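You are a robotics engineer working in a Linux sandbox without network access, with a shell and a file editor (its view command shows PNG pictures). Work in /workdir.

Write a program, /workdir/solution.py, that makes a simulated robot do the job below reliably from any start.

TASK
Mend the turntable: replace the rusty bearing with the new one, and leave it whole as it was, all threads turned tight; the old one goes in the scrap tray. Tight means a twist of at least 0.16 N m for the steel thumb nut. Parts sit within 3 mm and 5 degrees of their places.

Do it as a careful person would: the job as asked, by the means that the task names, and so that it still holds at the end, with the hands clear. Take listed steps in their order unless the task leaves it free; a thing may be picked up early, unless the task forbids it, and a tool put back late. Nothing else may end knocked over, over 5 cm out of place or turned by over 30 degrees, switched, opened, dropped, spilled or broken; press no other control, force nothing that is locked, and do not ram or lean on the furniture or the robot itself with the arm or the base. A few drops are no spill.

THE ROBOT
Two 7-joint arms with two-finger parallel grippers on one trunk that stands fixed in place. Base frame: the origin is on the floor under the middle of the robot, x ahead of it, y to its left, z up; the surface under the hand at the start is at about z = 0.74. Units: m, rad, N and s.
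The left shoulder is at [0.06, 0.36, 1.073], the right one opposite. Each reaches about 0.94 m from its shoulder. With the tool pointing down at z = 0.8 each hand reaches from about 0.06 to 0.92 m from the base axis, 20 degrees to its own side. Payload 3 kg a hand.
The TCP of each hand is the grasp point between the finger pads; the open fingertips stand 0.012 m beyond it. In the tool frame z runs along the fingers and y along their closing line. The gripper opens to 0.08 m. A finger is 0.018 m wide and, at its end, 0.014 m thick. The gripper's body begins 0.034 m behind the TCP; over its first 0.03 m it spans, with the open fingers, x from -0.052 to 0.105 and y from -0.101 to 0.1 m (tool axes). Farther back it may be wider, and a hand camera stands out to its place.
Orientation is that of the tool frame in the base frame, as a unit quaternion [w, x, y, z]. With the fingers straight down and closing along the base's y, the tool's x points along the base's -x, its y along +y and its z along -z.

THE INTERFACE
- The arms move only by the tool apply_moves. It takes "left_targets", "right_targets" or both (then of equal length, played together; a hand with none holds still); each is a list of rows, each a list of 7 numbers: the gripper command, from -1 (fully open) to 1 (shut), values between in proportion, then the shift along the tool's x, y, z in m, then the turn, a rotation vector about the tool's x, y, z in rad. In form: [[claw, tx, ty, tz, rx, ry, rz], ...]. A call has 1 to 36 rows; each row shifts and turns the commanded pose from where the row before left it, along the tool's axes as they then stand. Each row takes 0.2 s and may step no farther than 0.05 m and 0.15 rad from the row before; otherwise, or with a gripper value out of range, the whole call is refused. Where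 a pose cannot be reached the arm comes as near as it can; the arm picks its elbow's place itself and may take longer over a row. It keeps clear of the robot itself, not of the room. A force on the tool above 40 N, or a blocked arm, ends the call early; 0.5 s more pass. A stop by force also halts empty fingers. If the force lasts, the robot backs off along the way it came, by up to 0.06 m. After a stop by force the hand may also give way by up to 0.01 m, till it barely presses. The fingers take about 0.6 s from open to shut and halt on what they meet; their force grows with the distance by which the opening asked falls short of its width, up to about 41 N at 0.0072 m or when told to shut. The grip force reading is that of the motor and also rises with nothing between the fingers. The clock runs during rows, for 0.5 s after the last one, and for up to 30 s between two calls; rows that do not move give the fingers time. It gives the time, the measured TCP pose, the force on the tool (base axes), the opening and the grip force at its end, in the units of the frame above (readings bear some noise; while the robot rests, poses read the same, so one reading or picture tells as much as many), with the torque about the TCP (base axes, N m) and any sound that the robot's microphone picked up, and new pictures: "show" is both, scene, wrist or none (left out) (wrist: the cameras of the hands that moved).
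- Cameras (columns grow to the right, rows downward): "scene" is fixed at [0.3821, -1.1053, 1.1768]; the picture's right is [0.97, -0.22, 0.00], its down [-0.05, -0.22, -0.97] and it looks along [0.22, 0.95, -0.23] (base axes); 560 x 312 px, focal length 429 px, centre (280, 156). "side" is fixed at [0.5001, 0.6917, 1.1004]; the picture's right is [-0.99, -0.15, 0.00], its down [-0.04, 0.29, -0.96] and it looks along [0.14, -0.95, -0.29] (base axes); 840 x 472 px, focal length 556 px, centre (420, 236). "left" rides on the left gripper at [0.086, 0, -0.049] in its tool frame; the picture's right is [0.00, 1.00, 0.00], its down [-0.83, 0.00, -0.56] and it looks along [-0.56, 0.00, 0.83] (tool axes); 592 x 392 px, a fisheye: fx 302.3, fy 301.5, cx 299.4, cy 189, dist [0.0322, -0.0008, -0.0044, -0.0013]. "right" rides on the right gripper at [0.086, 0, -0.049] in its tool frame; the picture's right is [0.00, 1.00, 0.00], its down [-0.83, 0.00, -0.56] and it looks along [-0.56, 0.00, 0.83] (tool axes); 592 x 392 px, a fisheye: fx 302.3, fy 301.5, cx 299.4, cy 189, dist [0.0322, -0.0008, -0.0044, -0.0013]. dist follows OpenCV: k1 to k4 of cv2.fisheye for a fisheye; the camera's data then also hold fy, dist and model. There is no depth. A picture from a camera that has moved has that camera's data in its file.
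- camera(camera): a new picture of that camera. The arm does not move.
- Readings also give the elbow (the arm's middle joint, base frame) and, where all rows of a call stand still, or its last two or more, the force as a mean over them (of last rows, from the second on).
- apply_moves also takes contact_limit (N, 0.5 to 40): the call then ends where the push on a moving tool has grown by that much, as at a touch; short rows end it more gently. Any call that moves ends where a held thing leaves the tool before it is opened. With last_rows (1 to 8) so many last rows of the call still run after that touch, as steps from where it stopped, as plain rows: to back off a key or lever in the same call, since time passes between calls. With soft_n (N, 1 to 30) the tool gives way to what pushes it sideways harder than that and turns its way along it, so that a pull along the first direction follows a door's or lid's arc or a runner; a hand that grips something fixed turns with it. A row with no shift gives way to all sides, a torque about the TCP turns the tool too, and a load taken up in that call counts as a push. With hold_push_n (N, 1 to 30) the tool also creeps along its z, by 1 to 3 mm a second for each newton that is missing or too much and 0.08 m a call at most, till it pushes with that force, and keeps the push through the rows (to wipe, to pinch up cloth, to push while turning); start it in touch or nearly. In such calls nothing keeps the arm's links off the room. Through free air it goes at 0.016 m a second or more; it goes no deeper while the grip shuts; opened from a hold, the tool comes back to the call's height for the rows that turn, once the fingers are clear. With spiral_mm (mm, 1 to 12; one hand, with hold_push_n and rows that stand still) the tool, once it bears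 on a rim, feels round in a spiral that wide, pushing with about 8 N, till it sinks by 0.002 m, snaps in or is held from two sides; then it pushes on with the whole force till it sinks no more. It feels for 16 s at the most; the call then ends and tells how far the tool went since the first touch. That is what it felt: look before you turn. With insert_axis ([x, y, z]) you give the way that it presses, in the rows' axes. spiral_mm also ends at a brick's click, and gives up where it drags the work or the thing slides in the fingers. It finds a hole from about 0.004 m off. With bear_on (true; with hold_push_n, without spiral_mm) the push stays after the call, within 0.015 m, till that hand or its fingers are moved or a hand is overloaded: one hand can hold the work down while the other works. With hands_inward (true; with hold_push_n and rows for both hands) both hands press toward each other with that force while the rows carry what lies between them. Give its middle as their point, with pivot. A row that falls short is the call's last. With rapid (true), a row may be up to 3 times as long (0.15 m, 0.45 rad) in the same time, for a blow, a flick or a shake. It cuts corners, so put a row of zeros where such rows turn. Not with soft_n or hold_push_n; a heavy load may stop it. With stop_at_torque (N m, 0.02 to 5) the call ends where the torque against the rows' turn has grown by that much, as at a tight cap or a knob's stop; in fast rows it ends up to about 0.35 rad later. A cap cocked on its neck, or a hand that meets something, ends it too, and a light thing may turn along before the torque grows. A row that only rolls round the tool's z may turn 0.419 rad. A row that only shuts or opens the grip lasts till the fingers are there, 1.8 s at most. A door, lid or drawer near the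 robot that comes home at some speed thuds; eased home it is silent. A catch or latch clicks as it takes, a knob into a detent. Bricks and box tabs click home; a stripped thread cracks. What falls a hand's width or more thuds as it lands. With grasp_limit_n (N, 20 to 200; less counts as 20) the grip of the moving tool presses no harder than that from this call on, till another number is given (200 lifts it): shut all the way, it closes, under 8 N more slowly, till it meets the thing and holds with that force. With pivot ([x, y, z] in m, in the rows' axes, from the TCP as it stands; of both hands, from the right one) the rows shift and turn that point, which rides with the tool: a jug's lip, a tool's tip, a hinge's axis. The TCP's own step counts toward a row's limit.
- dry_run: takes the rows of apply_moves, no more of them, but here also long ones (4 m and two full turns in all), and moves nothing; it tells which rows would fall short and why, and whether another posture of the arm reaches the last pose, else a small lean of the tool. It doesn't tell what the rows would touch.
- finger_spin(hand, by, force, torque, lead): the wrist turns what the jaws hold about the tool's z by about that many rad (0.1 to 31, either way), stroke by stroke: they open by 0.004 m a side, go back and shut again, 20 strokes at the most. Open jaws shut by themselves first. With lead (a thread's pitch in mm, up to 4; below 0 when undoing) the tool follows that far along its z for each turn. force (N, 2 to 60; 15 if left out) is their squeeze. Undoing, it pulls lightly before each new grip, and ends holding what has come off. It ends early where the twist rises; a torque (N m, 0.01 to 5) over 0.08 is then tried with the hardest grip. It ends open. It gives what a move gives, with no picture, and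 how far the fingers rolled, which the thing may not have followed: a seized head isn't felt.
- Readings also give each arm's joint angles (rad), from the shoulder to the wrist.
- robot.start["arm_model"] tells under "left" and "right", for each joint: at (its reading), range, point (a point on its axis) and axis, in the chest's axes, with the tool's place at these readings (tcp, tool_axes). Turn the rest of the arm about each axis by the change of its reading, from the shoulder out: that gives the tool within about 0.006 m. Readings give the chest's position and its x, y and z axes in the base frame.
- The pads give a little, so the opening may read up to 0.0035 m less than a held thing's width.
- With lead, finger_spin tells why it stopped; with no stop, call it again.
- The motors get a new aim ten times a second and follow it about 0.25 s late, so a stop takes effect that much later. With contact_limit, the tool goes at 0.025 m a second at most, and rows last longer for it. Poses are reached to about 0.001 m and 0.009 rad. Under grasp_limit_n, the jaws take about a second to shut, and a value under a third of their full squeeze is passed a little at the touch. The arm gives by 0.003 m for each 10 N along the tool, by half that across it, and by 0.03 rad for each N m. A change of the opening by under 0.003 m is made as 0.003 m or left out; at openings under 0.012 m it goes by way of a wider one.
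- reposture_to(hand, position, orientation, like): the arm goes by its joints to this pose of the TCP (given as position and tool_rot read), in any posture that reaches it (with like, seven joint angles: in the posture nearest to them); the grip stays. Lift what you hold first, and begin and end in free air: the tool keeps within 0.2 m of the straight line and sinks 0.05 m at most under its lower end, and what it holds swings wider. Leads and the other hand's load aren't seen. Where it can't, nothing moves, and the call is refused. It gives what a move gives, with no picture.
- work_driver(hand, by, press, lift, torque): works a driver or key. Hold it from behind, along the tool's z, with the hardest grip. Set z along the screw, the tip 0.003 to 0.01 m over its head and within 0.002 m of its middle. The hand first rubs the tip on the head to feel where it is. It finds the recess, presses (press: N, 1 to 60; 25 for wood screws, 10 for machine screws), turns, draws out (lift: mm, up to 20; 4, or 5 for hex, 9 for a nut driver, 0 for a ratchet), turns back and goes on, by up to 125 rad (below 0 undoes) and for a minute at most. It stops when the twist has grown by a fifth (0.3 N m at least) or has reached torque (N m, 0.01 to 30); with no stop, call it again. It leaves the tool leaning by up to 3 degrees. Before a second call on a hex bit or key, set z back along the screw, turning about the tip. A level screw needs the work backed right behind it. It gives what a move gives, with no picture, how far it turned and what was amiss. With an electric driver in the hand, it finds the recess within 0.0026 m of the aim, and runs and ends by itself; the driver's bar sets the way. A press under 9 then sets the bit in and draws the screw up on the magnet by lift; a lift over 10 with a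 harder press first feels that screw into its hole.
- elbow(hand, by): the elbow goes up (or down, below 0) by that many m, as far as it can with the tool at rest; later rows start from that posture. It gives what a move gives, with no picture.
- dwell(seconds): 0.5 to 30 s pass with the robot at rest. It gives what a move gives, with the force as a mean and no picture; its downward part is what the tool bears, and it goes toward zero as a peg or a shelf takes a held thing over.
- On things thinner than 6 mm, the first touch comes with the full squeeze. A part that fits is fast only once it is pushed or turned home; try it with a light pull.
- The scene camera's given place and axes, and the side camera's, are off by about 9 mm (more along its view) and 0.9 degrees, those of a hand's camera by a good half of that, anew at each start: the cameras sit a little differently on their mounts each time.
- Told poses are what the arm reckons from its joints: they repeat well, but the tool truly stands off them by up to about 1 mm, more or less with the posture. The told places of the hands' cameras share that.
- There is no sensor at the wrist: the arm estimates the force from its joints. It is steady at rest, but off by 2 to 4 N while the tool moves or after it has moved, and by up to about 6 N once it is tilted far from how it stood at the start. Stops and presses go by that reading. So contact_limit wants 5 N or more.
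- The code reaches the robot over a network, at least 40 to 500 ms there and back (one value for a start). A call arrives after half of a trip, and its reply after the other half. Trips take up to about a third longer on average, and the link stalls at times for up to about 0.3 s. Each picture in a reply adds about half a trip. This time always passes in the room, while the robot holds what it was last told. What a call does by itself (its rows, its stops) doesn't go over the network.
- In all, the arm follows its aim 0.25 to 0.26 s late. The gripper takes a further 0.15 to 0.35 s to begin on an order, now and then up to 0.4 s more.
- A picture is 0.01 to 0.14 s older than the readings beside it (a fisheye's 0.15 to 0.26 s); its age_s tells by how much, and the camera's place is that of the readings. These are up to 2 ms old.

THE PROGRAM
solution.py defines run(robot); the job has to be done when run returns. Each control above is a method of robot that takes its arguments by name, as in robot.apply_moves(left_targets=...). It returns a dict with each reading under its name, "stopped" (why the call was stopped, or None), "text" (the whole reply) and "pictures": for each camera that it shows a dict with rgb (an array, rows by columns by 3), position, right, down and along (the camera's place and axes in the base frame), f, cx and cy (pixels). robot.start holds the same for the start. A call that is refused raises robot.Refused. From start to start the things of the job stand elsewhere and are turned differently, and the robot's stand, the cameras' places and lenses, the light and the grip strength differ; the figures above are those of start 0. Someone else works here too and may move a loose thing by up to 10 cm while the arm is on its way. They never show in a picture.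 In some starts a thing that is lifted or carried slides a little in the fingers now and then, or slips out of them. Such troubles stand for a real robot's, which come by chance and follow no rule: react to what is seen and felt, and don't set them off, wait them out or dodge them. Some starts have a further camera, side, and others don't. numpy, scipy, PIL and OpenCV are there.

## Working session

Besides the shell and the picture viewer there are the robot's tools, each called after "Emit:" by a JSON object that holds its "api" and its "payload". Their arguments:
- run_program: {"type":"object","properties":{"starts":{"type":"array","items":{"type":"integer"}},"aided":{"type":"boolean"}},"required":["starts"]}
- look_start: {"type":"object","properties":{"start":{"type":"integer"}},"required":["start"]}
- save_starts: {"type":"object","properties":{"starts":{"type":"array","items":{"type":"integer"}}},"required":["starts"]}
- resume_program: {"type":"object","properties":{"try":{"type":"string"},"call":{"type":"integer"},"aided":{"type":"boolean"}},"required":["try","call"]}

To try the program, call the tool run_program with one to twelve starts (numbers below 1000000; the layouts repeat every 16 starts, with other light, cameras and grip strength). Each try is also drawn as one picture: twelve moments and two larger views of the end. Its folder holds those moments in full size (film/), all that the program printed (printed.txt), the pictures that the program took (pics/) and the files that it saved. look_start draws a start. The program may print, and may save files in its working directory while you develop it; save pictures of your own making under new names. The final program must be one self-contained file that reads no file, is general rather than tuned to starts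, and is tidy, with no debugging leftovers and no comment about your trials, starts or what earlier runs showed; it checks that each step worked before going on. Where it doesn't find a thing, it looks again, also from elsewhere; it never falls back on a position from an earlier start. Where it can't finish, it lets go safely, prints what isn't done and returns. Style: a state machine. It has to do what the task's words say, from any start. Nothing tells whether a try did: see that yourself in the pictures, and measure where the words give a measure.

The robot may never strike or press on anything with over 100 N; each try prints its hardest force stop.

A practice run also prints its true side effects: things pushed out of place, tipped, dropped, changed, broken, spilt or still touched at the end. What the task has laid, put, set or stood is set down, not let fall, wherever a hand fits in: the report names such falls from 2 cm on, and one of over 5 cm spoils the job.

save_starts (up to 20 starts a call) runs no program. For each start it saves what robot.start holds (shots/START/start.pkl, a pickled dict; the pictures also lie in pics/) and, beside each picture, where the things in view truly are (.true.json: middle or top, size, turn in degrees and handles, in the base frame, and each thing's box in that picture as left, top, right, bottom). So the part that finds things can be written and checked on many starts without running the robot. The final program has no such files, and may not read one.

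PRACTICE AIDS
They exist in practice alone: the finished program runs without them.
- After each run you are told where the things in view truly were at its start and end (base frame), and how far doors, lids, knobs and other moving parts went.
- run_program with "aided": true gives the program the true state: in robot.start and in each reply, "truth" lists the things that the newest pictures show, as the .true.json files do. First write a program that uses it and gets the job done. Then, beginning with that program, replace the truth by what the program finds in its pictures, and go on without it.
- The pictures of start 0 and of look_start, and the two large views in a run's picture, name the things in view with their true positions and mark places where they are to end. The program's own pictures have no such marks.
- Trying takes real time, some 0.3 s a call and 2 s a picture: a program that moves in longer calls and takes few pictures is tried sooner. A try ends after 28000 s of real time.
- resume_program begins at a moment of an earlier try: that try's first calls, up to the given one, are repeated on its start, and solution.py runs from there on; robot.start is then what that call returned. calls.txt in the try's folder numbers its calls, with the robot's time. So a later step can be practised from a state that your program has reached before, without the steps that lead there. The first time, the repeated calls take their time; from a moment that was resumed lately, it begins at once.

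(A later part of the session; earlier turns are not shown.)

Emit:
{"api": "run_program", "payload": {"starts": [140,141,142,143,144,145,146,147,148,149,157,158], "aided": true}}

```text
start 140: the program ran to its end; ended at 782 s after 431 calls; force stops 0; side effects: none; picture: runs/034_start140/film.png
truly, at the start (base frame, m): turntable base middle [0.701, 0.004, 0.802], turned -73.0 degrees; new bearing middle [0.7, 0.158, 0.75], turned -69.0 degrees; black index disc middle [0.701, 0.004, 0.791], turned -73.0 degrees; brass sleeve middle [0.701, 0.004, 0.807], turned -73.0 degrees; white platter middle [0.701, 0.004, 0.822], turned -73.0 degrees; blue collar middle [0.701, 0.004, 0.833], turned -73.0 degrees; steel thumb nut middle [0.701, 0.004, 0.847], turned -73.0 degrees; red dust cap middle [0.701, 0.004, 0.863], turned -73.0 degrees; rusty bearing middle [0.701, 0.004, 0.778], turned -73.0 degrees; turn scrap top [0.661, -0.146, 0.744], turned -116.0 degrees; folded teal t-shirt middle [0.605, -0.364, 0.771], turned -89.0 degrees; scrap tray middle [0.661, -0.146, 0.748], turned -116.0 degrees; folded teal t-shirt middle [0.615, -0.36, 0.75], turned -91.0 degrees; trophy middle [0.765, -0.29, 0.766], turned -90.0 degrees; spares tray middle [0.7, 0.158, 0.748], turned -69.0 degrees; cube care case middle [0.63, 0.4, 0.752], turned -90.0 degrees
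truly, at the end (base frame, m): turntable base middle [0.701, 0.004, 0.802], turned -73.0 degrees; new bearing middle [0.702, 0.004, 0.778], turned -79.0 degrees; black index disc middle [0.701, 0.004, 0.791], turned -42.0 degrees; brass sleeve middle [0.702, 0.004, 0.807], turned -79.0 degrees; white platter middle [0.702, 0.004, 0.822], turned -74.0 degrees; blue collar middle [0.702, 0.004, 0.833], turned -76.0 degrees; steel thumb nut middle [0.701, 0.004, 0.847], turned 177.0 degrees; red dust cap middle [0.701, 0.004, 0.863], turned -73.0 degrees; rusty bearing middle [0.663, -0.146, 0.75], turned -98.0 degrees; turn scrap top [0.661, -0.146, 0.744], turned -116.0 degrees; blue dropper cap middle [0.502, 0.55, 0.751], turned -90.0 degrees; red oil dropper middle [0.553, 0.55, 0.771], turned -90.0 degrees; yellow tension key middle [0.605, 0.55, 0.763], turned -90.0 degrees; folded teal t-shirt middle [0.605, -0.364, 0.771], turned -89.0 degrees; cube care case middle [0.63, 0.4, 0.752], turned -90.0 degrees
#159 t=306 Setback in 'take_off': induced drop of rusty bearing at [0.701 0.004 0.892]
#207 t=384 Setback in 'fit': induced drop of black index disc at [0.702 0.005 0.89 ]
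#211 t=389 Looking for the black index disc.
#229 t=427 Looking for the black index disc.
#288 t=532 Setback in 'fit': the white platter does not go down to its seat
#296 t=546 Looking for the white platter.
#407 t=743 The nut has taken 0.40 N m and is down tight.
#431 t=782 The turntable is mended.

start 141: the program ran to its end; ended at 1133 s after 627 calls; force stops 0; side effects: none; picture: runs/034_start141/film.png
truly, at the start (base frame, m): turntable base middle [0.767, -0.048, 0.802], turned -67.0 degrees; new bearing middle [0.656, 0.195, 0.75], turned -75.0 degrees; black index disc middle [0.767, -0.048, 0.791], turned -67.0 degrees; brass sleeve middle [0.767, -0.048, 0.807], turned -67.0 degrees; white platter middle [0.767, -0.048, 0.822], turned -67.0 degrees; blue collar middle [0.767, -0.048, 0.833], turned -67.0 degrees; steel thumb nut middle [0.767, -0.048, 0.847], turned -67.0 degrees; red dust cap middle [0.767, -0.048, 0.863], turned -67.0 degrees; rusty bearing middle [0.767, -0.048, 0.778], turned -67.0 degrees; turn scrap top [0.616, -0.14, 0.744], turned -111.0 degrees; folded teal t-shirt middle [0.505, -0.364, 0.771], turned -89.0 degrees; folded teal t-shirt middle [0.515, -0.36, 0.75], turned -91.0 degrees; spares tray middle [0.656, 0.195, 0.748], turned -75.0 degrees; trophy middle [0.665, -0.29, 0.766], turned -90.0 degrees; scrap tray middle [0.616, -0.14, 0.748], turned -111.0 degrees; cube care case middle [0.53, 0.4, 0.752], turned -90.0 degrees
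truly, at the end (base frame, m): turntable base middle [0.767, -0.048, 0.802], turned -67.0 degrees; new bearing middle [0.766, -0.047, 0.778], turned 146.0 degrees; black index disc middle [0.767, -0.048, 0.791], turned -72.0 degrees; brass sleeve middle [0.766, -0.048, 0.807], turned -60.0 degrees; white platter middle [0.766, -0.048, 0.822], turned -67.0 degrees; blue collar middle [0.766, -0.048, 0.833], turned -67.0 degrees; steel thumb nut middle [0.767, -0.048, 0.847], turned -82.0 degrees; red dust cap middle [0.767, -0.048, 0.863], turned -166.0 degrees; rusty bearing middle [0.617, -0.143, 0.75], turned -70.0 degrees; turn scrap top [0.616, -0.142, 0.744], turned -112.0 degrees; red oil dropper middle [0.453, 0.55, 0.771], turned -90.0 degrees; blue dropper cap middle [0.402, 0.55, 0.751], turned -90.0 degrees; yellow tension key middle [0.505, 0.55, 0.763], turned -90.0 degrees; folded teal t-shirt middle [0.505, -0.364, 0.771], turned -89.0 degrees; cube care case middle [0.53, 0.4, 0.752], turned -90.0 degrees; green tin lid middle [0.563, 0.55, 0.745], turned -90.0 degrees
#98 t=179 Setback in 'park': induced drop of steel thumb nut at [ 0.669 -0.007  0.892]
#99 t=181 Looking for the steel thumb nut.
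#121 t=226 Looking for the steel thumb nut.
#140 t=259 Looking for the steel thumb nut.
#159 t=297 Looking for the steel thumb nut.
#202 t=363 Setback in 'take_off': induced drop of brass sleeve at [ 0.766 -0.047  0.853]
#349 t=595 Setback in 'fit': the steel thumb nut does not go down to its seat
#357 t=606 Looking for the steel thumb nut.
#435 t=738 The nut has taken 0.49 N m and is down tight.
#441 t=747 Looking for the red dust cap.
#456 t=778 Setback in 'rescue': the fingers met something on the way down to the red dust cap
#458 t=784 Looking for the red dust cap.
#475 t=821 Setback in 'rescue': the fingers met something on the way down to the red dust cap
#477 t=827 Looking for the red dust cap.
#494 t=866 Setback in 'rescue': the fingers met something on the way down to the red dust cap
#496 t=872 Looking for the red dust cap.
#513 t=910 Setback in 'rescue': the fingers met something on the way down to the red dust cap
#515 t=916 Looking for the red dust cap.
#532 t=952 Setback in 'rescue': the fingers met something on the way down to the red dust cap
#534 t=958 Looking for the red dust cap.
#551 t=993 Setback in 'rescue': the fingers met something on the way down to the red dust cap
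#553 t=999 Looking for the red dust cap.
#570 t=1035 Setback in 'rescue': the fingers met something on the way down to the red dust cap
#572 t=1041 Looking for the red dust cap.
#598 t=1091 Looking for the red dust cap.
#627 t=1132 The turntable is mended.

start 142: the program ran to its end; ended at 948 s after 471 calls; force stops 0; side effects: none; picture: runs/034_start142/film.png
truly, at the start (base frame, m): turntable base middle [0.788, -0.017, 0.802], turned -75.0 degrees; new bearing middle [0.769, 0.139, 0.75], turned -115.0 degrees; black index disc middle [0.788, -0.017, 0.791], turned -75.0 degrees; brass sleeve middle [0.788, -0.017, 0.807], turned -75.0 degrees; white platter middle [0.788, -0.017, 0.822], turned -75.0 degrees; blue collar middle [0.788, -0.017, 0.833], turned -75.0 degrees; steel thumb nut middle [0.788, -0.017, 0.847], turned -75.0 degrees; red dust cap middle [0.788, -0.017, 0.863], turned -75.0 degrees; rusty bearing middle [0.788, -0.017, 0.778], turned -75.0 degrees; turn scrap top [0.706, -0.187, 0.744], turned -103.0 degrees; scrap tray middle [0.706, -0.187, 0.748], turned -103.0 degrees; cube care case middle [0.68, 0.35, 0.752], turned -90.0 degrees; folded teal t-shirt middle [0.655, -0.415, 0.771], turned -89.0 degrees; spares tray middle [0.769, 0.139, 0.748], turned -115.0 degrees; folded teal t-shirt middle [0.665, -0.411, 0.75], turned -91.0 degrees
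truly, at the end (base frame, m): turntable base middle [0.788, -0.017, 0.802], turned -75.0 degrees; new bearing middle [0.788, -0.017, 0.778], turned -153.0 degrees; black index disc middle [0.789, -0.017, 0.791], turned -76.0 degrees; brass sleeve middle [0.789, -0.017, 0.807], turned -75.0 degrees; white platter middle [0.788, -0.017, 0.822], turned -76.0 degrees; blue collar middle [0.788, -0.017, 0.833], turned -76.0 degrees; steel thumb nut middle [0.788, -0.017, 0.847], turned 175.0 degrees; red dust cap middle [0.788, -0.017, 0.863], turned -76.0 degrees; rusty bearing middle [0.707, -0.188, 0.75], turned -87.0 degrees; turn scrap top [0.707, -0.186, 0.744], turned -103.0 degrees; blue dropper cap middle [0.552, 0.5, 0.751], turned -90.0 degrees; red oil dropper middle [0.603, 0.5, 0.771], turned -90.0 degrees; yellow tension key middle [0.655, 0.5, 0.763], turned -90.0 degrees; folded teal t-shirt middle [0.655, -0.415, 0.771], turned -89.0 degrees
#199 t=444 Setback in 'scrap': induced drop of rusty bearing at [ 0.706 -0.188  0.759]
#205 t=459 Looking for the rusty bearing.
#314 t=621 Looking for the steel thumb nut.
#332 t=649 Setback in 'fetch': induced drop of steel thumb nut at [ 0.666 -0.076  0.892]
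#333 t=650 Looking for the steel thumb nut.
#447 t=911 The nut has taken 0.39 N m and is down tight.
#471 t=947 The turntable is mended.

start 143: the program ran to its end; ended at 794 s after 463 calls; force stops 0; side effects: none; picture: runs/034_start143/film.png
truly, at the start (base frame, m): turntable base middle [0.736, 0.056, 0.802], turned -117.0 degrees; new bearing middle [0.685, 0.195, 0.75], turned -90.0 degrees; black index disc middle [0.736, 0.056, 0.791], turned -117.0 degrees; brass sleeve middle [0.736, 0.056, 0.807], turned -117.0 degrees; white platter middle [0.736, 0.056, 0.822], turned -117.0 degrees; blue collar middle [0.736, 0.056, 0.833], turned -117.0 degrees; steel thumb nut middle [0.736, 0.056, 0.847], turned -117.0 degrees; red dust cap middle [0.736, 0.056, 0.863], turned -117.0 degrees; rusty bearing middle [0.736, 0.056, 0.778], turned -117.0 degrees; turn scrap top [0.701, -0.14, 0.744], turned -105.0 degrees; spares tray middle [0.685, 0.195, 0.748], turned -90.0 degrees; cube care case middle [0.58, 0.4, 0.752], turned -90.0 degrees; trophy middle [0.715, -0.29, 0.766], turned -90.0 degrees; orange cloth middle [0.811, 0.336, 0.755], its own corners [[0.779, 0.436, 0.741], [0.813, 0.362, 0.741], [0.888, 0.274, 0.741], [0.857, 0.375, 0.742]], 27% lying open; folded teal t-shirt middle [0.555, -0.364, 0.771], turned -89.0 degrees; scrap tray middle [0.701, -0.14, 0.748], turned -105.0 degrees
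truly, at the end (base frame, m): turntable base middle [0.736, 0.057, 0.802], turned -118.0 degrees; new bearing middle [0.736, 0.057, 0.778], turned -99.0 degrees; black index disc middle [0.737, 0.057, 0.791], turned 148.0 degrees; brass sleeve middle [0.737, 0.057, 0.807], turned -122.0 degrees; white platter middle [0.737, 0.057, 0.822], turned -120.0 degrees; blue collar middle [0.737, 0.057, 0.833], turned -116.0 degrees; steel thumb nut middle [0.736, 0.057, 0.847], turned 152.0 degrees; red dust cap middle [0.736, 0.057, 0.863], turned -123.0 degrees; rusty bearing middle [0.701, -0.14, 0.75], turned -160.0 degrees; turn scrap top [0.701, -0.14, 0.744], turned -105.0 degrees; red oil dropper middle [0.503, 0.55, 0.771], turned -90.0 degrees; blue dropper cap middle [0.452, 0.55, 0.751], turned -90.0 degrees; yellow tension key middle [0.555, 0.55, 0.763], turned -90.0 degrees; folded teal t-shirt middle [0.555, -0.364, 0.771], turned -89.0 degrees; cube care case middle [0.58, 0.4, 0.752], turned -90.0 degrees; folded teal t-shirt middle [0.565, -0.36, 0.75], turned -91.0 degrees
#134 t=240 Setback in 'take_off': the brass sleeve does not come off
#162 t=285 Setback in 'park': induced drop of black index disc at [0.645 0.132 0.892]
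#163 t=287 Looking for the black index disc.
#181 t=327 Looking for the black index disc.
#196 t=353 Setback in 'take_off': the held part slipped out of the fingers
#213 t=384 Setback in 'scrap': induced drop of rusty bearing at [ 0.703 -0.14   0.768]
#214 t=388 Setback in 'regroup': the held part slipped out of the fingers
#216 t=391 Looking for the rusty bearing.
#234 t=428 Looking for the rusty bearing.
#437 t=755 The nut has taken 0.49 N m and is down tight.
#463 t=794 The turntable is mended.

start 144: the program ran to its end; ended at 777 s after 405 calls; force stops 0; side effects: none; picture: runs/034_start144/film.png
truly, at the start (base frame, m): turntable base middle [0.719, -0.003, 0.802], turned -146.0 degrees; new bearing middle [0.629, 0.206, 0.75], turned -61.0 degrees; black index disc middle [0.719, -0.003, 0.791], turned -146.0 degrees; brass sleeve middle [0.719, -0.003, 0.807], turned -146.0 degrees; white platter middle [0.719, -0.003, 0.822], turned -146.0 degrees; blue collar middle [0.719, -0.003, 0.833], turned -146.0 degrees; steel thumb nut middle [0.719, -0.003, 0.847], turned -146.0 degrees; red dust cap middle [0.719, -0.003, 0.863], turned -146.0 degrees; rusty bearing middle [0.719, -0.003, 0.778], turned -146.0 degrees; turn scrap top [0.705, -0.151, 0.744], turned -73.0 degrees; spares tray middle [0.629, 0.206, 0.748], turned -61.0 degrees; folded teal t-shirt middle [0.555, -0.364, 0.771], turned -89.0 degrees; folded teal t-shirt middle [0.565, -0.36, 0.75], turned -91.0 degrees; cube care case middle [0.58, 0.4, 0.752], turned -90.0 degrees; trophy middle [0.715, -0.29, 0.766], turned -90.0 degrees; scrap tray middle [0.705, -0.151, 0.748], turned -73.0 degrees
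truly, at the end (base frame, m): turntable base middle [0.719, -0.003, 0.802], turned -146.0 degrees; new bearing middle [0.719, -0.003, 0.778], turned -92.0 degrees; black index disc middle [0.72, -0.003, 0.791], turned -146.0 degrees; brass sleeve middle [0.719, -0.002, 0.807], turned -145.0 degrees; white platter middle [0.719, -0.002, 0.822], turned -145.0 degrees; blue collar middle [0.72, -0.002, 0.833], turned -145.0 degrees; steel thumb nut middle [0.719, -0.003, 0.847], turned 105.0 degrees; red dust cap middle [0.719, -0.003, 0.863], turned 152.0 degrees; rusty bearing middle [0.706, -0.152, 0.75], turned -155.0 degrees; turn scrap top [0.706, -0.151, 0.744], turned -73.0 degrees; red oil dropper middle [0.503, 0.55, 0.771], turned -90.0 degrees; blue dropper cap middle [0.452, 0.55, 0.751], turned -90.0 degrees; yellow tension key middle [0.555, 0.55, 0.763], turned -90.0 degrees; folded teal t-shirt middle [0.555, -0.364, 0.771], turned -89.0 degrees; cube care case middle [0.58, 0.4, 0.752], turned -90.0 degrees; green tin lid middle [0.613, 0.55, 0.745], turned -90.0 degrees
#167 t=344 Setback in 'scrap': induced drop of rusty bearing at [ 0.705 -0.149  0.766]
#175 t=363 Looking for the rusty bearing.
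#291 t=557 Setback in 'fetch': induced drop of steel thumb nut at [ 0.599 -0.     0.865]
#293 t=560 Looking for the steel thumb nut.
#377 t=723 The nut has taken 0.45 N m and is down tight.
#405 t=777 The turntable is mended.

start 145: the program ran to its end; ended at 775 s after 398 calls; force stops 0; side effects: none; picture: runs/034_start145/film.png
truly, at the start (base frame, m): turntable base middle [0.626, -0.013, 0.802], turned -114.0 degrees; new bearing middle [0.655, 0.157, 0.75], turned -112.0 degrees; black index disc middle [0.626, -0.013, 0.791], turned -114.0 degrees; brass sleeve middle [0.626, -0.013, 0.807], turned -114.0 degrees; white platter middle [0.626, -0.013, 0.822], turned -114.0 degrees; blue collar middle [0.626, -0.013, 0.833], turned -114.0 degrees; steel thumb nut middle [0.626, -0.013, 0.847], turned -114.0 degrees; red dust cap middle [0.626, -0.013, 0.863], turned -114.0 degrees; rusty bearing middle [0.626, -0.013, 0.778], turned -114.0 degrees; turn scrap top [0.676, -0.212, 0.744], turned -53.0 degrees; folded teal t-shirt middle [0.555, -0.414, 0.771], turned -89.0 degrees; folded teal t-shirt middle [0.565, -0.41, 0.75], turned -91.0 degrees; scrap tray middle [0.676, -0.212, 0.748], turned -53.0 degrees; spares tray middle [0.655, 0.157, 0.748], turned -112.0 degrees; trophy middle [0.715, -0.34, 0.766], turned -90.0 degrees; cube care case middle [0.58, 0.35, 0.752], turned -90.0 degrees
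truly, at the end (base frame, m): turntable base middle [0.626, -0.013, 0.802], turned -114.0 degrees; new bearing middle [0.627, -0.013, 0.778], turned -132.0 degrees; black index disc middle [0.626, -0.013, 0.791], turned 178.0 degrees; brass sleeve middle [0.627, -0.013, 0.807], turned -113.0 degrees; white platter middle [0.627, -0.013, 0.822], turned -113.0 degrees; blue collar middle [0.627, -0.013, 0.833], turned -110.0 degrees; steel thumb nut middle [0.626, -0.013, 0.847], turned 80.0 degrees; red dust cap middle [0.626, -0.013, 0.863], turned -113.0 degrees; rusty bearing middle [0.677, -0.211, 0.75], turned -131.0 degrees; turn scrap top [0.676, -0.212, 0.744], turned -53.0 degrees; red oil dropper middle [0.503, 0.5, 0.771], turned -90.0 degrees; blue dropper cap middle [0.452, 0.5, 0.751], turned -90.0 degrees; yellow tension key middle [0.555, 0.5, 0.763], turned -90.0 degrees; folded teal t-shirt middle [0.555, -0.414, 0.771], turned -89.0 degrees; folded teal t-shirt middle [0.565, -0.41, 0.75], turned -91.0 degrees; green tin lid middle [0.613, 0.5, 0.745], turned -90.0 degrees
#98 t=202 Setback in 'park': induced drop of steel thumb nut at [ 0.525 -0.083  0.892]
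#99 t=204 Looking for the steel thumb nut.
#155 t=312 Setback in 'park': induced drop of black index disc at [ 0.533 -0.13   0.892]
#156 t=314 Looking for the black index disc.
#375 t=736 The nut has taken 0.43 N m and is down tight.
#398 t=775 The turntable is mended.

start 146: the program ran to its end; ended at 838 s after 450 calls; force stops 0; side effects: turn worn was dropped, not set down; picture: runs/034_start146/film.png
truly, at the start (base frame, m): turntable base middle [0.738, 0.047, 0.802], turned -84.0 degrees; new bearing middle [0.713, 0.243, 0.75], turned -113.0 degrees; black index disc middle [0.738, 0.047, 0.791], turned -84.0 degrees; brass sleeve middle [0.738, 0.047, 0.807], turned -84.0 degrees; white platter middle [0.738, 0.047, 0.822], turned -84.0 degrees; blue collar middle [0.738, 0.047, 0.833], turned -84.0 degrees; steel thumb nut middle [0.738, 0.047, 0.847], turned -84.0 degrees; red dust cap middle [0.738, 0.047, 0.863], turned -84.0 degrees; rusty bearing middle [0.738, 0.047, 0.778], turned -84.0 degrees; turn scrap top [0.671, -0.107, 0.744], turned -117.0 degrees; folded teal t-shirt middle [0.605, -0.315, 0.771], turned -89.0 degrees; scrap tray middle [0.671, -0.107, 0.748], turned -117.0 degrees; folded teal t-shirt middle [0.615, -0.311, 0.75], turned -91.0 degrees; spares tray middle [0.713, 0.243, 0.748], turned -113.0 degrees; cube care case middle [0.63, 0.45, 0.752], turned -90.0 degrees; trophy middle [0.765, -0.24, 0.766], turned -90.0 degrees
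truly, at the end (base frame, m): turntable base middle [0.738, 0.047, 0.802], turned -84.0 degrees; new bearing middle [0.738, 0.047, 0.778], turned -142.0 degrees; black index disc middle [0.738, 0.047, 0.791], turned -77.0 degrees; brass sleeve middle [0.737, 0.047, 0.807], turned -77.0 degrees; white platter middle [0.738, 0.048, 0.822], turned -86.0 degrees; blue collar middle [0.737, 0.047, 0.833], turned -67.0 degrees; steel thumb nut middle [0.738, 0.047, 0.847], turned 175.0 degrees; red dust cap middle [0.738, 0.047, 0.863], turned -83.0 degrees; rusty bearing middle [0.674, -0.107, 0.75], turned 166.0 degrees; turn scrap top [0.672, -0.107, 0.744], turned -117.0 degrees; red oil dropper middle [0.553, 0.6, 0.771], turned -90.0 degrees; yellow tension key middle [0.605, 0.6, 0.763], turned -90.0 degrees; cube care case middle [0.63, 0.45, 0.752], turned -90.0 degrees
#120 t=229 Setback in 'take_off': induced drop of white platter at [0.737 0.047 0.859]
#175 t=332 Setback in 'scrap': induced drop of rusty bearing at [ 0.671 -0.107  0.81 ]
#177 t=338 Looking for the rusty bearing.
#195 t=381 Looking for the rusty bearing.
#286 t=556 Setback in 'fit': the brass sleeve does not go down to its seat
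#294 t=572 Looking for the brass sleeve.
#426 t=799 The nut has taken 0.52 N m and is down tight.
#450 t=838 The turntable is mended.

start 147: the program ran to its end; ended at 806 s after 416 calls; force stops 0; side effects: none; picture: runs/034_start147/film.png
truly, at the start (base frame, m): turntable base middle [0.588, 0.1, 0.802], turned -112.0 degrees; new bearing middle [0.634, 0.263, 0.75], turned -125.0 degrees; black index disc middle [0.588, 0.1, 0.791], turned -112.0 degrees; brass sleeve middle [0.588, 0.1, 0.807], turned -112.0 degrees; white platter middle [0.588, 0.1, 0.822], turned -112.0 degrees; blue collar middle [0.588, 0.1, 0.833], turned -112.0 degrees; steel thumb nut middle [0.588, 0.1, 0.847], turned -112.0 degrees; red dust cap middle [0.588, 0.1, 0.863], turned -112.0 degrees; rusty bearing middle [0.588, 0.1, 0.778], turned -112.0 degrees; turn scrap top [0.662, -0.065, 0.744], turned -101.0 degrees; folded teal t-shirt middle [0.505, -0.264, 0.771], turned -89.0 degrees; trophy middle [0.665, -0.19, 0.766], turned -90.0 degrees; folded teal t-shirt middle [0.515, -0.26, 0.75], turned -91.0 degrees; scrap tray middle [0.662, -0.065, 0.748], turned -101.0 degrees; medal middle [0.735, -0.19, 0.749], turned -86.0 degrees; spares tray middle [0.634, 0.263, 0.748], turned -125.0 degrees
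truly, at the end (base frame, m): turntable base middle [0.588, 0.1, 0.802], turned -112.0 degrees; new bearing middle [0.589, 0.1, 0.778], turned -141.0 degrees; black index disc middle [0.589, 0.1, 0.791], turned -107.0 degrees; brass sleeve middle [0.589, 0.1, 0.807], turned -114.0 degrees; white platter middle [0.589, 0.1, 0.822], turned -122.0 degrees; blue collar middle [0.589, 0.1, 0.833], turned -107.0 degrees; steel thumb nut middle [0.588, 0.1, 0.847], turned 152.0 degrees; red dust cap middle [0.588, 0.1, 0.863], turned -112.0 degrees; rusty bearing middle [0.664, -0.066, 0.75], turned 143.0 degrees; turn scrap top [0.662, -0.065, 0.744], turned -101.0 degrees; cube care case middle [0.53, 0.5, 0.752], turned -90.0 degrees; big cube core middle [0.57, -0.695, 0.779], turned -90.0 degrees; green tin lid middle [0.563, 0.65, 0.745], turned -90.0 degrees; folded teal t-shirt middle [0.505, -0.264, 0.771], turned -89.0 degrees; red dropper cap middle [0.62, 0.65, 0.751], turned -90.0 degrees
#121 t=243 Setback in 'park': induced drop of white platter at [ 0.517 -0.     0.892]
#122 t=244 Looking for the white platter.
#151 t=302 Setback in 'park': the held part slipped out of the fingers
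#153 t=304 Looking for the black index disc.
#167 t=332 Setback in 'take_off': the held part slipped out of the fingers
#183 t=363 Setback in 'scrap': induced drop of rusty bearing at [ 0.662 -0.066  0.783]
#185 t=369 Looking for the rusty bearing.
#203 t=414 Looking for the rusty bearing.
#393 t=766 The nut has taken 0.42 N m and is down tight.
#416 t=806 The turntable is mended.

start 148: the program ran to its end; ended at 960 s after 549 calls; force stops 0; side effects: none; picture: runs/034_start148/film.png
truly, at the start (base frame, m): turntable base middle [0.756, 0.064, 0.802], turned -93.0 degrees; new bearing middle [0.708, 0.249, 0.75], turned -109.0 degrees; black index disc middle [0.756, 0.064, 0.791], turned -93.0 degrees; brass sleeve middle [0.756, 0.064, 0.807], turned -93.0 degrees; white platter middle [0.756, 0.064, 0.822], turned -93.0 degrees; blue collar middle [0.756, 0.064, 0.833], turned -93.0 degrees; steel thumb nut middle [0.756, 0.064, 0.847], turned -93.0 degrees; red dust cap middle [0.756, 0.064, 0.863], turned -93.0 degrees; rusty bearing middle [0.756, 0.064, 0.778], turned -93.0 degrees; turn scrap top [0.758, -0.09, 0.744], turned -88.0 degrees; folded teal t-shirt middle [0.655, -0.315, 0.771], turned -89.0 degrees; spares tray middle [0.708, 0.249, 0.748], turned -109.0 degrees; folded teal t-shirt middle [0.665, -0.311, 0.75], turned -91.0 degrees; scrap tray middle [0.758, -0.09, 0.748], turned -88.0 degrees; trophy middle [0.815, -0.24, 0.766], turned -90.0 degrees; cube care case middle [0.68, 0.45, 0.752], turned -90.0 degrees
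truly, at the end (base frame, m): turntable base middle [0.757, 0.064, 0.802], turned -93.0 degrees; new bearing middle [0.757, 0.064, 0.778], turned -124.0 degrees; black index disc middle [0.757, 0.064, 0.791], turned -93.0 degrees; brass sleeve middle [0.757, 0.064, 0.807], turned -93.0 degrees; white platter middle [0.757, 0.064, 0.822], turned -93.0 degrees; blue collar middle [0.757, 0.064, 0.833], turned -93.0 degrees; steel thumb nut middle [0.757, 0.064, 0.847], turned -13.0 degrees; red dust cap middle [0.757, 0.064, 0.863], turned -108.0 degrees; rusty bearing middle [0.758, -0.09, 0.75], turned -117.0 degrees; turn scrap top [0.758, -0.09, 0.744], turned -88.0 degrees; blue dropper cap middle [0.552, 0.6, 0.751], turned -90.0 degrees; red oil dropper middle [0.603, 0.6, 0.771], turned -90.0 degrees; yellow tension key middle [0.655, 0.6, 0.763], turned -90.0 degrees; cube care case middle [0.68, 0.45, 0.752], turned -90.0 degrees
#33 t=54 Setback in 'park': induced drop of red dust cap at [0.696 0.085 0.892]
#34 t=55 Looking for the red dust cap.
#56 t=98 Looking for the red dust cap.
#75 t=130 Looking for the red dust cap.
#94 t=163 Looking for the red dust cap.
#113 t=196 Looking for the red dust cap.
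#132 t=229 Looking for the red dust cap.
#164 t=288 Setback in 'rescue': the fingers did not close on the red dust cap
#166 t=295 Looking for the red dust cap.
#188 t=334 Looking for the red dust cap.
#207 t=372 Looking for the red dust cap.
#275 t=499 Setback in 'park': induced drop of steel thumb nut at [0.688 0.085 0.891]
#276 t=501 Looking for the steel thumb nut.
#446 t=779 Looking for the steel thumb nut.
#525 t=924 The nut has taken 0.33 N m and is down tight.
#549 t=960 The turntable is mended.

start 149: the program ran to its end; ended at 638 s after 377 calls; force stops 0; side effects: none; picture: runs/034_start149/film.png
truly, at the start (base frame, m): turntable base middle [0.62, -0.016, 0.802], turned -46.0 degrees; new bearing middle [0.681, 0.151, 0.75], turned -110.0 degrees; black index disc middle [0.62, -0.016, 0.791], turned -46.0 degrees; brass sleeve middle [0.62, -0.016, 0.807], turned -46.0 degrees; white platter middle [0.62, -0.016, 0.822], turned -46.0 degrees; blue collar middle [0.62, -0.016, 0.833], turned -46.0 degrees; steel thumb nut middle [0.62, -0.016, 0.847], turned -46.0 degrees; red dust cap middle [0.62, -0.016, 0.863], turned -46.0 degrees; rusty bearing middle [0.62, -0.016, 0.778], turned -46.0 degrees; turn scrap top [0.658, -0.178, 0.744], turned -75.0 degrees; folded teal t-shirt middle [0.505, -0.415, 0.771], turned -89.0 degrees; trophy middle [0.665, -0.34, 0.766], turned -90.0 degrees; folded teal t-shirt middle [0.515, -0.411, 0.75], turned -91.0 degrees; scrap tray middle [0.658, -0.178, 0.748], turned -75.0 degrees; spares tray middle [0.681, 0.151, 0.748], turned -110.0 degrees; medal middle [0.735, -0.34, 0.749], turned -86.0 degrees
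truly, at the end (base frame, m): turntable base middle [0.62, -0.016, 0.802], turned -46.0 degrees; new bearing middle [0.62, -0.016, 0.778], turned -132.0 degrees; black index disc middle [0.62, -0.017, 0.791], turned -47.0 degrees; brass sleeve middle [0.62, -0.016, 0.807], turned -50.0 degrees; white platter middle [0.62, -0.016, 0.822], turned -46.0 degrees; blue collar middle [0.62, -0.016, 0.833], turned -45.0 degrees; steel thumb nut middle [0.62, -0.016, 0.847], turned -161.0 degrees; red dust cap middle [0.62, -0.016, 0.863], turned 123.0 degrees; rusty bearing middle [0.658, -0.179, 0.75], turned -60.0 degrees; turn scrap top [0.658, -0.178, 0.744], turned -75.0 degrees; red oil dropper middle [0.453, 0.5, 0.771], turned -90.0 degrees; blue dropper cap middle [0.402, 0.5, 0.751], turned -90.0 degrees; yellow tension key middle [0.505, 0.5, 0.763], turned -90.0 degrees; folded teal t-shirt middle [0.505, -0.415, 0.771], turned -89.0 degrees; folded teal t-shirt middle [0.515, -0.411, 0.75], turned -91.0 degrees; green tin lid middle [0.563, 0.5, 0.745], turned -90.0 degrees
#36 t=64 Setback in 'park': induced drop of red dust cap at [ 0.55  -0.076  0.892]
#37 t=65 Looking for the red dust cap.
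#55 t=102 Looking for the red dust cap.
#349 t=593 The nut has taken 0.41 N m and is down tight.
#377 t=638 The turntable is mended.

start 157: the program ran to its end; ended at 789 s after 414 calls; force stops 0; side effects: none; picture: runs/034_start157/film.png
truly, at the start (base frame, m): turntable base middle [0.767, -0.048, 0.802], turned -67.0 degrees; new bearing middle [0.656, 0.195, 0.75], turned -75.0 degrees; black index disc middle [0.767, -0.048, 0.791], turned -67.0 degrees; brass sleeve middle [0.767, -0.048, 0.807], turned -67.0 degrees; white platter middle [0.767, -0.048, 0.822], turned -67.0 degrees; blue collar middle [0.767, -0.048, 0.833], turned -67.0 degrees; steel thumb nut middle [0.767, -0.048, 0.847], turned -67.0 degrees; red dust cap middle [0.767, -0.048, 0.863], turned -67.0 degrees; rusty bearing middle [0.767, -0.048, 0.778], turned -67.0 degrees; turn scrap top [0.616, -0.14, 0.744], turned -111.0 degrees; folded teal t-shirt middle [0.505, -0.364, 0.771], turned -89.0 degrees; trophy middle [0.665, -0.29, 0.766], turned -90.0 degrees; folded teal t-shirt middle [0.515, -0.36, 0.75], turned -91.0 degrees; gift box middle [0.715, -0.4, 0.76], turned -90.0 degrees; medal middle [0.735, -0.29, 0.749], turned -86.0 degrees; scrap tray middle [0.616, -0.14, 0.748], turned -111.0 degrees
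truly, at the end (base frame, m): turntable base middle [0.767, -0.048, 0.802], turned -67.0 degrees; new bearing middle [0.767, -0.048, 0.778], turned 146.0 degrees; black index disc middle [0.767, -0.048, 0.791], turned -67.0 degrees; brass sleeve middle [0.767, -0.048, 0.807], turned -73.0 degrees; white platter middle [0.767, -0.048, 0.822], turned -66.0 degrees; blue collar middle [0.767, -0.048, 0.833], turned -66.0 degrees; steel thumb nut middle [0.767, -0.048, 0.847], turned -168.0 degrees; red dust cap middle [0.767, -0.048, 0.863], turned -124.0 degrees; rusty bearing middle [0.617, -0.141, 0.75], turned -65.0 degrees; turn scrap top [0.616, -0.14, 0.744], turned -111.0 degrees; red oil dropper middle [0.453, 0.55, 0.771], turned -90.0 degrees; blue dropper cap middle [0.402, 0.55, 0.751], turned -90.0 degrees; yellow tension key middle [0.505, 0.55, 0.763], turned -90.0 degrees; folded teal t-shirt middle [0.505, -0.364, 0.771], turned -89.0 degrees; cube care case middle [0.53, 0.4, 0.752], turned -90.0 degrees; green tin lid middle [0.563, 0.55, 0.745], turned -90.0 degrees
#36 t=73 Setback in 'park': induced drop of red dust cap at [ 0.69  -0.046  0.893]
#37 t=74 Looking for the red dust cap.
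#55 t=114 Looking for the red dust cap.
#191 t=382 Setback in 'scrap': induced drop of rusty bearing at [ 0.616 -0.14   0.774]
#193 t=390 Looking for the rusty bearing.
#211 t=431 Looking for the rusty bearing.
#390 t=748 The nut has taken 0.31 N m and is down tight.
#414 t=789 The turntable is mended.

start 158: the program ran to its end; ended at 999 s after 489 calls; force stops 0; side effects: none; picture: runs/034_start158/film.png
truly, at the start (base frame, m): turntable base middle [0.788, -0.017, 0.802], turned -75.0 degrees; new bearing middle [0.769, 0.139, 0.75], turned -115.0 degrees; black index disc middle [0.788, -0.017, 0.791], turned -75.0 degrees; brass sleeve middle [0.788, -0.017, 0.807], turned -75.0 degrees; white platter middle [0.788, -0.017, 0.822], turned -75.0 degrees; blue collar middle [0.788, -0.017, 0.833], turned -75.0 degrees; steel thumb nut middle [0.788, -0.017, 0.847], turned -75.0 degrees; red dust cap middle [0.788, -0.017, 0.863], turned -75.0 degrees; rusty bearing middle [0.788, -0.017, 0.778], turned -75.0 degrees; turn scrap top [0.706, -0.187, 0.744], turned -103.0 degrees; spares tray middle [0.769, 0.139, 0.748], turned -115.0 degrees; cube care case middle [0.68, 0.35, 0.752], turned -90.0 degrees; folded teal t-shirt middle [0.655, -0.415, 0.771], turned -89.0 degrees; scrap tray middle [0.706, -0.187, 0.748], turned -103.0 degrees; folded teal t-shirt middle [0.665, -0.411, 0.75], turned -91.0 degrees; red oil dropper middle [0.603, 0.5, 0.771], turned -90.0 degrees
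truly, at the end (base frame, m): turntable base middle [0.788, -0.017, 0.802], turned -75.0 degrees; new bearing middle [0.789, -0.017, 0.778], turned -153.0 degrees; black index disc middle [0.789, -0.017, 0.791], turned -75.0 degrees; brass sleeve middle [0.788, -0.017, 0.807], turned -76.0 degrees; white platter middle [0.788, -0.017, 0.822], turned -76.0 degrees; blue collar middle [0.789, -0.017, 0.833], turned -76.0 degrees; steel thumb nut middle [0.788, -0.017, 0.847], turned -26.0 degrees; red dust cap middle [0.788, -0.017, 0.863], turned -111.0 degrees; rusty bearing middle [0.705, -0.188, 0.75], turned -85.0 degrees; turn scrap top [0.706, -0.187, 0.744], turned -103.0 degrees; blue dropper cap middle [0.552, 0.5, 0.751], turned -90.0 degrees; red oil dropper middle [0.603, 0.5, 0.771], turned -90.0 degrees; yellow tension key middle [0.655, 0.5, 0.763], turned -90.0 degrees; folded teal t-shirt middle [0.655, -0.415, 0.771], turned -89.0 degrees
#130 t=313 Setback in 'park': induced drop of steel thumb nut at [ 0.691 -0.065  0.892]
#131 t=315 Looking for the steel thumb nut.
#151 t=362 Looking for the steel thumb nut.
#170 t=403 Looking for the steel thumb nut.
#334 t=668 Setback in 'fetch': the fingers met something on the way down to the steel thumb nut
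#348 t=702 Looking for the steel thumb nut.
#463 t=962 The nut has taken 0.44 N m and is down tight.
#489 t=999 The turntable is mended.
```

```bash
cd /workdir && for s in 146 141; do echo == $s; grep -v "held \|twist" runs/034_start$s/notes.txt | cut -c1-190; done
```

```text
== 146
       #30 t=58 take_off/ease_to/feel_to/lift_to/move/play/play ['heard: pop']
#120 t=229 Setback in 'take_off': induced drop of white platter at [0.737 0.047 0.859]
       #173 t=329 scrap/set_down/move/play/play ['heard: thud']
#175 t=332 Setback in 'scrap': induced drop of rusty bearing at [ 0.671 -0.107  0.81 ]
#177 t=338 Looking for the rusty bearing.
     fallen rusty bearing [ 0.67  -0.106  0.752] 1 0.78
        truly [0.67, -0.106, 0.75] 0
     grasp left [ 0.  0. 13.] [ 2.615 -0.15   0.032  0.012  0.     0.021  0.169] 11.1
#195 t=381 Looking for the rusty bearing.
     fallen rusty bearing [ 0.599 -0.043  0.748] 1 0.88
        truly [0.599, -0.043, 0.746] 0
     room new bearing left 4.2
     on 2.8
     on 2.7
     wiggled 2.8
     on 2.8
     wiggled 2.7
     on 2.7
     wiggled 2.6
#286 t=556 Setback in 'fit': the brass sleeve does not go down to its seat
     down brass sleeve 2.6
#294 t=572 Looking for the brass sleeve.
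     fallen brass sleeve [0.587 0.026 0.75 ] 1 0.86
        truly [0.587, 0.026, 0.749] 0
#426 t=799 The nut has taken 0.52 N m and is down tight.
       #443 t=824 fit/push_down/play/play ['heard: snap']
     cap heard: snap
#450 t=838 The turntable is mended.
== 141
       #33 t=60 take_off/ease_to/feel_to/lift_to/move/play/play ['heard: pop']
       #96 t=177 park/set_down/travel/move/play/play ['heard: thud']
#98 t=179 Setback in 'park': induced drop of steel thumb nut at [ 0.669 -0.007  0.892]
#99 t=181 Looking for the steel thumb nut.
     fallen steel thumb nut [ 0.676 -0.01   0.749] 178 0.72
        truly [0.677, -0.01, 0.747] 180
     grasp right [ 0.  0. 12.] [ 3.278 -0.4    0.029  0.012  0.95   0.018  1.821] 7.2
#121 t=226 Looking for the steel thumb nut.
     fallen steel thumb nut [ 0.653 -0.001  0.758] 87 0.46
        truly [0.654, -0.002, 0.755] 90
     grasp right [0. 0. 4.] [1.27  0.785 0.029 0.012 0.95  0.02  1.355] 12.0
#140 t=259 Looking for the steel thumb nut.
     fallen steel thumb nut [0.647 0.    0.758] 93 0.44
        truly [0.649, 0.0, 0.755] 90
     grasp right [-5.  0.  4.] [0.57  0.    0.029 0.012 0.95  0.016 0.717] 2.9
#159 t=297 Looking for the steel thumb nut.
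     fallen steel thumb nut [0.647 0.003 0.749] 2 0.69
        truly [0.647, 0.003, 0.747] 0
#202 t=363 Setback in 'take_off': induced drop of brass sleeve at [ 0.766 -0.047  0.853]
     room new bearing right 4.2
     on 2.6
     on 2.6
     wiggled 2.5
     on 2.5
     wiggled 2.4
     on 2.4
     wiggled 2.4
#349 t=595 Setback in 'fit': the steel thumb nut does not go down to its seat
     down steel thumb nut 6.5
#357 t=606 Looking for the steel thumb nut.
     fallen steel thumb nut [0.647 0.004 0.749] 3 0.68
        truly [0.647, 0.003, 0.747] 0
#435 t=738 The nut has taken 0.49 N m and is down tight.
#441 t=747 Looking for the red dust cap.
     fallen red dust cap [ 0.722 -0.084  0.75 ] 91 0.65
        truly [0.723, -0.085, 0.748] 88
     grasp right [-5. -2. 13.] [ 3.217 -0.4    0.016  0.012  0.95   0.017  0.232] -0.6
#456 t=778 Setback in 'rescue': the fingers met something on the way down to the red dust cap
#458 t=784 Looking for the red dust cap.
     fallen red dust cap [ 0.722 -0.085  0.75 ] 86 0.73
        truly [0.723, -0.085, 0.748] 88
     grasp right [-5. -2. 12.] [ 3.227 -0.4    0.016  0.012  0.95   0.017  0.143] -0.3
#475 t=821 Setback in 'rescue': the fingers met something on the way down to the red dust cap
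#477 t=827 Looking for the red dust cap.
     fallen red dust cap [ 0.722 -0.084  0.75 ] 86 0.72
        truly [0.723, -0.085, 0.748] 88
     grasp right [-5. -1. 12.] [ 3.249 -0.4    0.016  0.012  0.95   0.017  0.154] -0.9
#494 t=866 Setback in 'rescue': the fingers met something on the way down to the red dust cap
#496 t=872 Looking for the red dust cap.
     fallen red dust cap [ 0.722 -0.084  0.75 ] 88 0.7
        truly [0.723, -0.085, 0.748] 88
     grasp right [-5. -1. 11.] [ 3.248 -0.4    0.016  0.012  0.95   0.017  0.182] -1.1
#513 t=910 Setback in 'rescue': the fingers met something on the way down to the red dust cap
#515 t=916 Looking for the red dust cap.
     fallen red dust cap [ 0.722 -0.084  0.75 ] 89 0.71
        truly [0.723, -0.085, 0.748] 88
     grasp right [-5. -2. 12.] [ 3.228 -0.4    0.016  0.012  0.95   0.017  0.196] -0.6
#532 t=952 Setback in 'rescue': the fingers met something on the way down to the red dust cap
#534 t=958 Looking for the red dust cap.
     fallen red dust cap [ 0.721 -0.084  0.75 ] 85 0.72
        truly [0.723, -0.085, 0.748] 88
     grasp right [-5. -1. 12.] [ 3.251 -0.4    0.016  0.012  0.95   0.016  0.134] -0.9
#551 t=993 Setback in 'rescue': the fingers met something on the way down to the red dust cap
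#553 t=999 Looking for the red dust cap.
     fallen red dust cap [ 0.722 -0.084  0.75 ] 87 0.71
        truly [0.723, -0.085, 0.748] 88
     grasp right [-5. -1. 11.] [ 3.259 -0.4    0.016  0.012  0.95   0.016  0.173] -1.2
#570 t=1035 Setback in 'rescue': the fingers met something on the way down to the red dust cap
#572 t=1041 Looking for the red dust cap.
     fallen red dust cap [ 0.721 -0.085  0.749] 85 0.7
        truly [0.723, -0.085, 0.748] 88
     grasp right [-5. -2. 12.] [ 3.23  -0.4    0.016  0.012  0.95   0.017  0.142] -0.1
#598 t=1091 Looking for the red dust cap.
     fallen red dust cap [ 0.662 -0.054  0.75 ] 2 0.89
        truly [0.663, -0.054, 0.748] 0
       #620 t=1122 fit/push_down/play/play ['heard: snap']
     cap heard: snap
#627 t=1132 The turntable is mended.
```

```bash
cd /workdir && for s in 148 143 140 158; do echo == $s; grep -v "twist" runs/034_start$s/notes.txt | cut -c1-170; done
```

```text
== 148
       #30 t=51 take_off/ease_to/feel_to/lift_to/move/play/play ['heard: pop']
#33 t=54 Setback in 'park': induced drop of red dust cap at [0.696 0.085 0.892]
#34 t=55 Looking for the red dust cap.
     fallen red dust cap [0.694 0.046 0.75 ] 174 0.8
        truly [0.695, 0.047, 0.748] 180
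     grasp left [-5.  0. 10.] [ 3.518 -0.4    0.016  0.012  0.95   0.016  1.693] 6.7
#56 t=98 Looking for the red dust cap.
     fallen red dust cap [0.683 0.096 0.749] 92 0.8
        truly [0.683, 0.097, 0.748] 90
     grasp left [ 0.  0. 11.] [0.525 0.785 0.016 0.012 0.95  0.02  1.434] 9.6
#75 t=130 Looking for the red dust cap.
     fallen red dust cap [0.677 0.09  0.75 ] 88 0.82
        truly [0.678, 0.091, 0.748] 88
     grasp left [ 0.  0. 11.] [0.542 0.785 0.016 0.012 0.95  0.02  1.368] 12.0
#94 t=163 Looking for the red dust cap.
     fallen red dust cap [0.677 0.093 0.749] 89 0.82
        truly [0.677, 0.094, 0.748] 88
     grasp left [ 0.  0. 11.] [0.545 0.785 0.016 0.012 0.95  0.02  1.394] 12.0
#113 t=196 Looking for the red dust cap.
     fallen red dust cap [0.678 0.092 0.75 ] 86 0.82
        truly [0.678, 0.093, 0.748] 88
     grasp left [ 0.  0. 10.] [0.549 0.785 0.016 0.012 0.95  0.02  1.334] 12.0
     down red dust cap -2.2
#132 t=229 Looking for the red dust cap.
     fallen red dust cap [0.678 0.092 0.75 ] 88 0.81
        truly [0.678, 0.092, 0.748] 88
     grasp right [ 0.  0. 11.] [0.547 0.785 0.016 0.012 0.95  0.02  1.364] 12.0
     missed red dust cap 0.0
     missed red dust cap 0.0
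#164 t=288 Setback in 'rescue': the fingers did not close on the red dust cap
#166 t=295 Looking for the red dust cap.
     fallen red dust cap [0.671 0.169 0.752] 94 0.84
        truly [0.672, 0.169, 0.748] 90
     grasp right [-5. -2. 10.] [ 3.523 -0.4    0.016  0.012  0.95   0.016  1.586] 12.0
#188 t=334 Looking for the red dust cap.
     fallen red dust cap [0.675 0.03  0.749] 90 0.81
        truly [0.676, 0.029, 0.748] 88
     grasp right [ 0.  0. 13.] [ 2.58  -0.4    0.016  0.012  0.95   0.016  0.215] 3.1
#207 t=372 Looking for the red dust cap.
     fallen red dust cap [0.675 0.03  0.75 ] 1 0.89
        truly [0.675, 0.029, 0.748] 0
#275 t=499 Setback in 'park': induced drop of steel thumb nut at [0.688 0.085 0.891]
#276 t=501 Looking for the steel thumb nut.
     fallen steel thumb nut [0.696 0.079 0.749] 8 0.7
        truly [0.696, 0.08, 0.747] 0
     room new bearing left 4.2
     held new bearing [-0.2  1.   1.1] 0.6
     held black index disc [-0.1  0.3 -0.9] 0.49
     held brass sleeve [-0.3  0.2 -0.3] 0.66
     held white platter [ 0.2  0.4 -1.2] 0.72
     held blue collar [-0.2  0.7 -0.1] 0.61
     room steel thumb nut right -3.9
     grasp right [-5.  0. 12.] [ 3.75  -0.4    0.029  0.012  0.     0.025  0.4  ] 5.5
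#446 t=779 Looking for the steel thumb nut.
     fallen steel thumb nut [ 0.65  -0.016  0.749] 3 0.61
        truly [0.65, -0.016, 0.747] 0
     held steel thumb nut [ 0.6  0.3 -0.8] 0.55
#525 t=924 The nut has taken 0.33 N m and is down tight.
     held red dust cap [0.  0.7 0.1] 0.57
       #542 t=947 fit/push_down/play/play ['heard: snap']
     cap heard: snap
#549 t=960 The turntable is mended.
== 143
       #30 t=52 take_off/ease_to/feel_to/lift_to/move/play/play ['heard: pop']
#134 t=240 Setback in 'take_off': the brass sleeve does not come off
     down brass sleeve 2.3
       #160 t=283 park/set_down/travel/move/play/play ['heard: thud']
#162 t=285 Setback in 'park': induced drop of black index disc at [0.645 0.132 0.892]
#163 t=287 Looking for the black index disc.
     fallen black index disc [0.699 0.108 0.767] 63 0.69
        truly [0.698, 0.108, 0.764] 62
     grasp left [0. 0. 8.] [3.038 0.    0.048 0.012 0.95  0.016 0.153] 1.9
#181 t=327 Looking for the black index disc.
     fallen black index disc [0.584 0.189 0.748] 1 0.72
        truly [0.583, 0.189, 0.747] 0
       #196 t=353 take_off/ease_to/feel_to/lift_to/move/play/play ['stopped in row 6 (left hand): the held thing left the tool; the commanded pose is now the measured one
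#196 t=353 Setback in 'take_off': the held part slipped out of the fingers
#213 t=384 Setback in 'scrap': induced drop of rusty bearing at [ 0.703 -0.14   0.768]
       #214 t=388 regroup/back_off/ease_to/feel_to/lift_to/move/play/play ['stopped in row 21 (left hand): the held thing left the tool; the commanded pose is now the mea
#214 t=388 Setback in 'regroup': the held part slipped out of the fingers
#216 t=391 Looking for the rusty bearing.
     fallen rusty bearing [ 0.709 -0.139  0.752] 2 0.78
        truly [0.708, -0.139, 0.75] 0
     grasp left [ 0.  0. 16.] [0.946 0.785 0.032 0.012 0.785 0.022 0.038] 7.3
#234 t=428 Looking for the rusty bearing.
     fallen rusty bearing [ 0.577 -0.003  0.748] 0 0.89
        truly [0.576, -0.003, 0.746] 0
     room new bearing left 2.3
     held new bearing [ 0.   0.4 -1.6] 0.7
     held black index disc [-0.7  0.4 -0.7] 0.7
     held brass sleeve [ 0.   0.5 -1.8] 0.7
     held white platter [ 0.6  0.8 -1.7] 0.84
     held blue collar [-0.   0.2 -1.6] 0.84
     held steel thumb nut [ 0.7  0.2 -2.7] 0.85
#437 t=755 The nut has taken 0.49 N m and is down tight.
     held red dust cap [ 0.2  0.3 -1.1] 0.81
       #456 t=780 fit/push_down/play/play ['heard: snap']
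     cap heard: snap
#463 t=794 The turntable is mended.
== 140
       #30 t=56 take_off/ease_to/feel_to/lift_to/move/play/play ['heard: pop']
       #157 t=304 take_off/ease_to/feel_to/lift_to/move/play/play ['heard: thud']
#159 t=306 Setback in 'take_off': induced drop of rusty bearing at [0.701 0.004 0.892]
     room new bearing left 3.9
     held new bearing [-0.5  0.7  0.5] 0.78
     held black index disc [-0.7  0.8 -1.5] 0.67
       #205 t=382 fit/move/play/play ['heard: thud']
#207 t=384 Setback in 'fit': induced drop of black index disc at [0.702 0.005 0.89 ]
     sits black index disc 0.0
#211 t=389 Looking for the black index disc.
     fallen black index disc [ 0.642 -0.021  0.765] 90 0.56
        truly [0.641, -0.021, 0.764] 90
     grasp left [-4. -3.  8.] [1.159 0.    0.048 0.012 0.95  0.021 0.66 ] 3.0
#229 t=427 Looking for the black index disc.
     fallen black index disc [ 0.547 -0.033  0.748] 1 0.78
        truly [0.547, -0.033, 0.747] 180
     held black index disc [ 0.5  0.9 -0.6] 0.65
     held brass sleeve [-1.   0.6 -1.3] 0.83
     held white platter [-0.2  0.8  1.6] 0.71
     on 3.2
     on 2.9
     wiggled 3.1
     on 3.0
     wiggled 3.0
     on 3.0
     wiggled 2.8
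#288 t=532 Setback in 'fit': the white platter does not go down to its seat
     down white platter 2.9
#296 t=546 Looking for the white platter.
     fallen white platter [0.551 0.134 0.748] 1 0.85
        truly [0.551, 0.134, 0.746] 0
     held white platter [-0.2  0.4 -1.3] 0.83
     held blue collar [-0.3  0.6 -0.3] 0.76
     held steel thumb nut [ 0.3  0.5 -2.8] 0.87
#407 t=743 The nut has taken 0.40 N m and is down tight.
     held red dust cap [ 0.2  0.3 -1.5] 0.82
       #424 t=768 fit/push_down/play/play ['heard: snap']
     cap heard: snap
#431 t=782 The turntable is mended.
== 158
       #33 t=64 take_off/ease_to/feel_to/lift_to/move/play/play ['heard: pop']
       #128 t=311 park/set_down/travel/move/play/play ['heard: thud']
#130 t=313 Setback in 'park': induced drop of steel thumb nut at [ 0.691 -0.065  0.892]
#131 t=315 Looking for the steel thumb nut.
     fallen steel thumb nut [ 0.678 -0.058  0.749] 176 0.65
        truly [0.678, -0.058, 0.747] 180
     grasp right [ 0.  0. 11.] [ 2.76  -0.4    0.029  0.012  0.95   0.018  1.81 ] 12.0
#151 t=362 Looking for the steel thumb nut.
     fallen steel thumb nut [ 0.678 -0.078  0.757] 89 0.42
        truly [0.679, -0.078, 0.755] 90
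     grasp right [0. 0. 4.] [ 0.52  -0.15   0.029  0.012  0.95   0.016  0.451] 10.4
#170 t=403 Looking for the steel thumb nut.
     fallen steel thumb nut [ 0.666 -0.075  0.75 ] 5 0.65
        truly [0.666, -0.075, 0.747] 0
     room new bearing right 2.3
     held new bearing [ 1.3  0.9 -1.2] 0.67
     held black index disc [ 0.1  0.6 -0.3] 0.5
     held brass sleeve [ 0.8  0.6 -0.5] 0.72
     held white platter [ 0.4  0.4 -1.3] 0.82
     held blue collar [-0.2  0.5 -0.6] 0.75
#334 t=668 Setback in 'fetch': the fingers met something on the way down to the steel thumb nut
     grasp right [ 0.  0. 12.] [0.44  0.    0.029 0.012 0.    0.019 0.   ] 12.0
#348 t=702 Looking for the steel thumb nut.
     fallen steel thumb nut [ 0.667 -0.078  0.75 ] 4 0.63
        truly [0.668, -0.078, 0.747] 0
     held steel thumb nut [ 1.4  0.6 -1.9] 0.66
#463 t=962 The nut has taken 0.44 N m and is down tight.
     held red dust cap [-0.1  0.7 -1.3] 0.78
       #482 t=987 fit/push_down/play/play ['heard: snap']
     cap heard: snap
#489 t=999 The turntable is mended.
```

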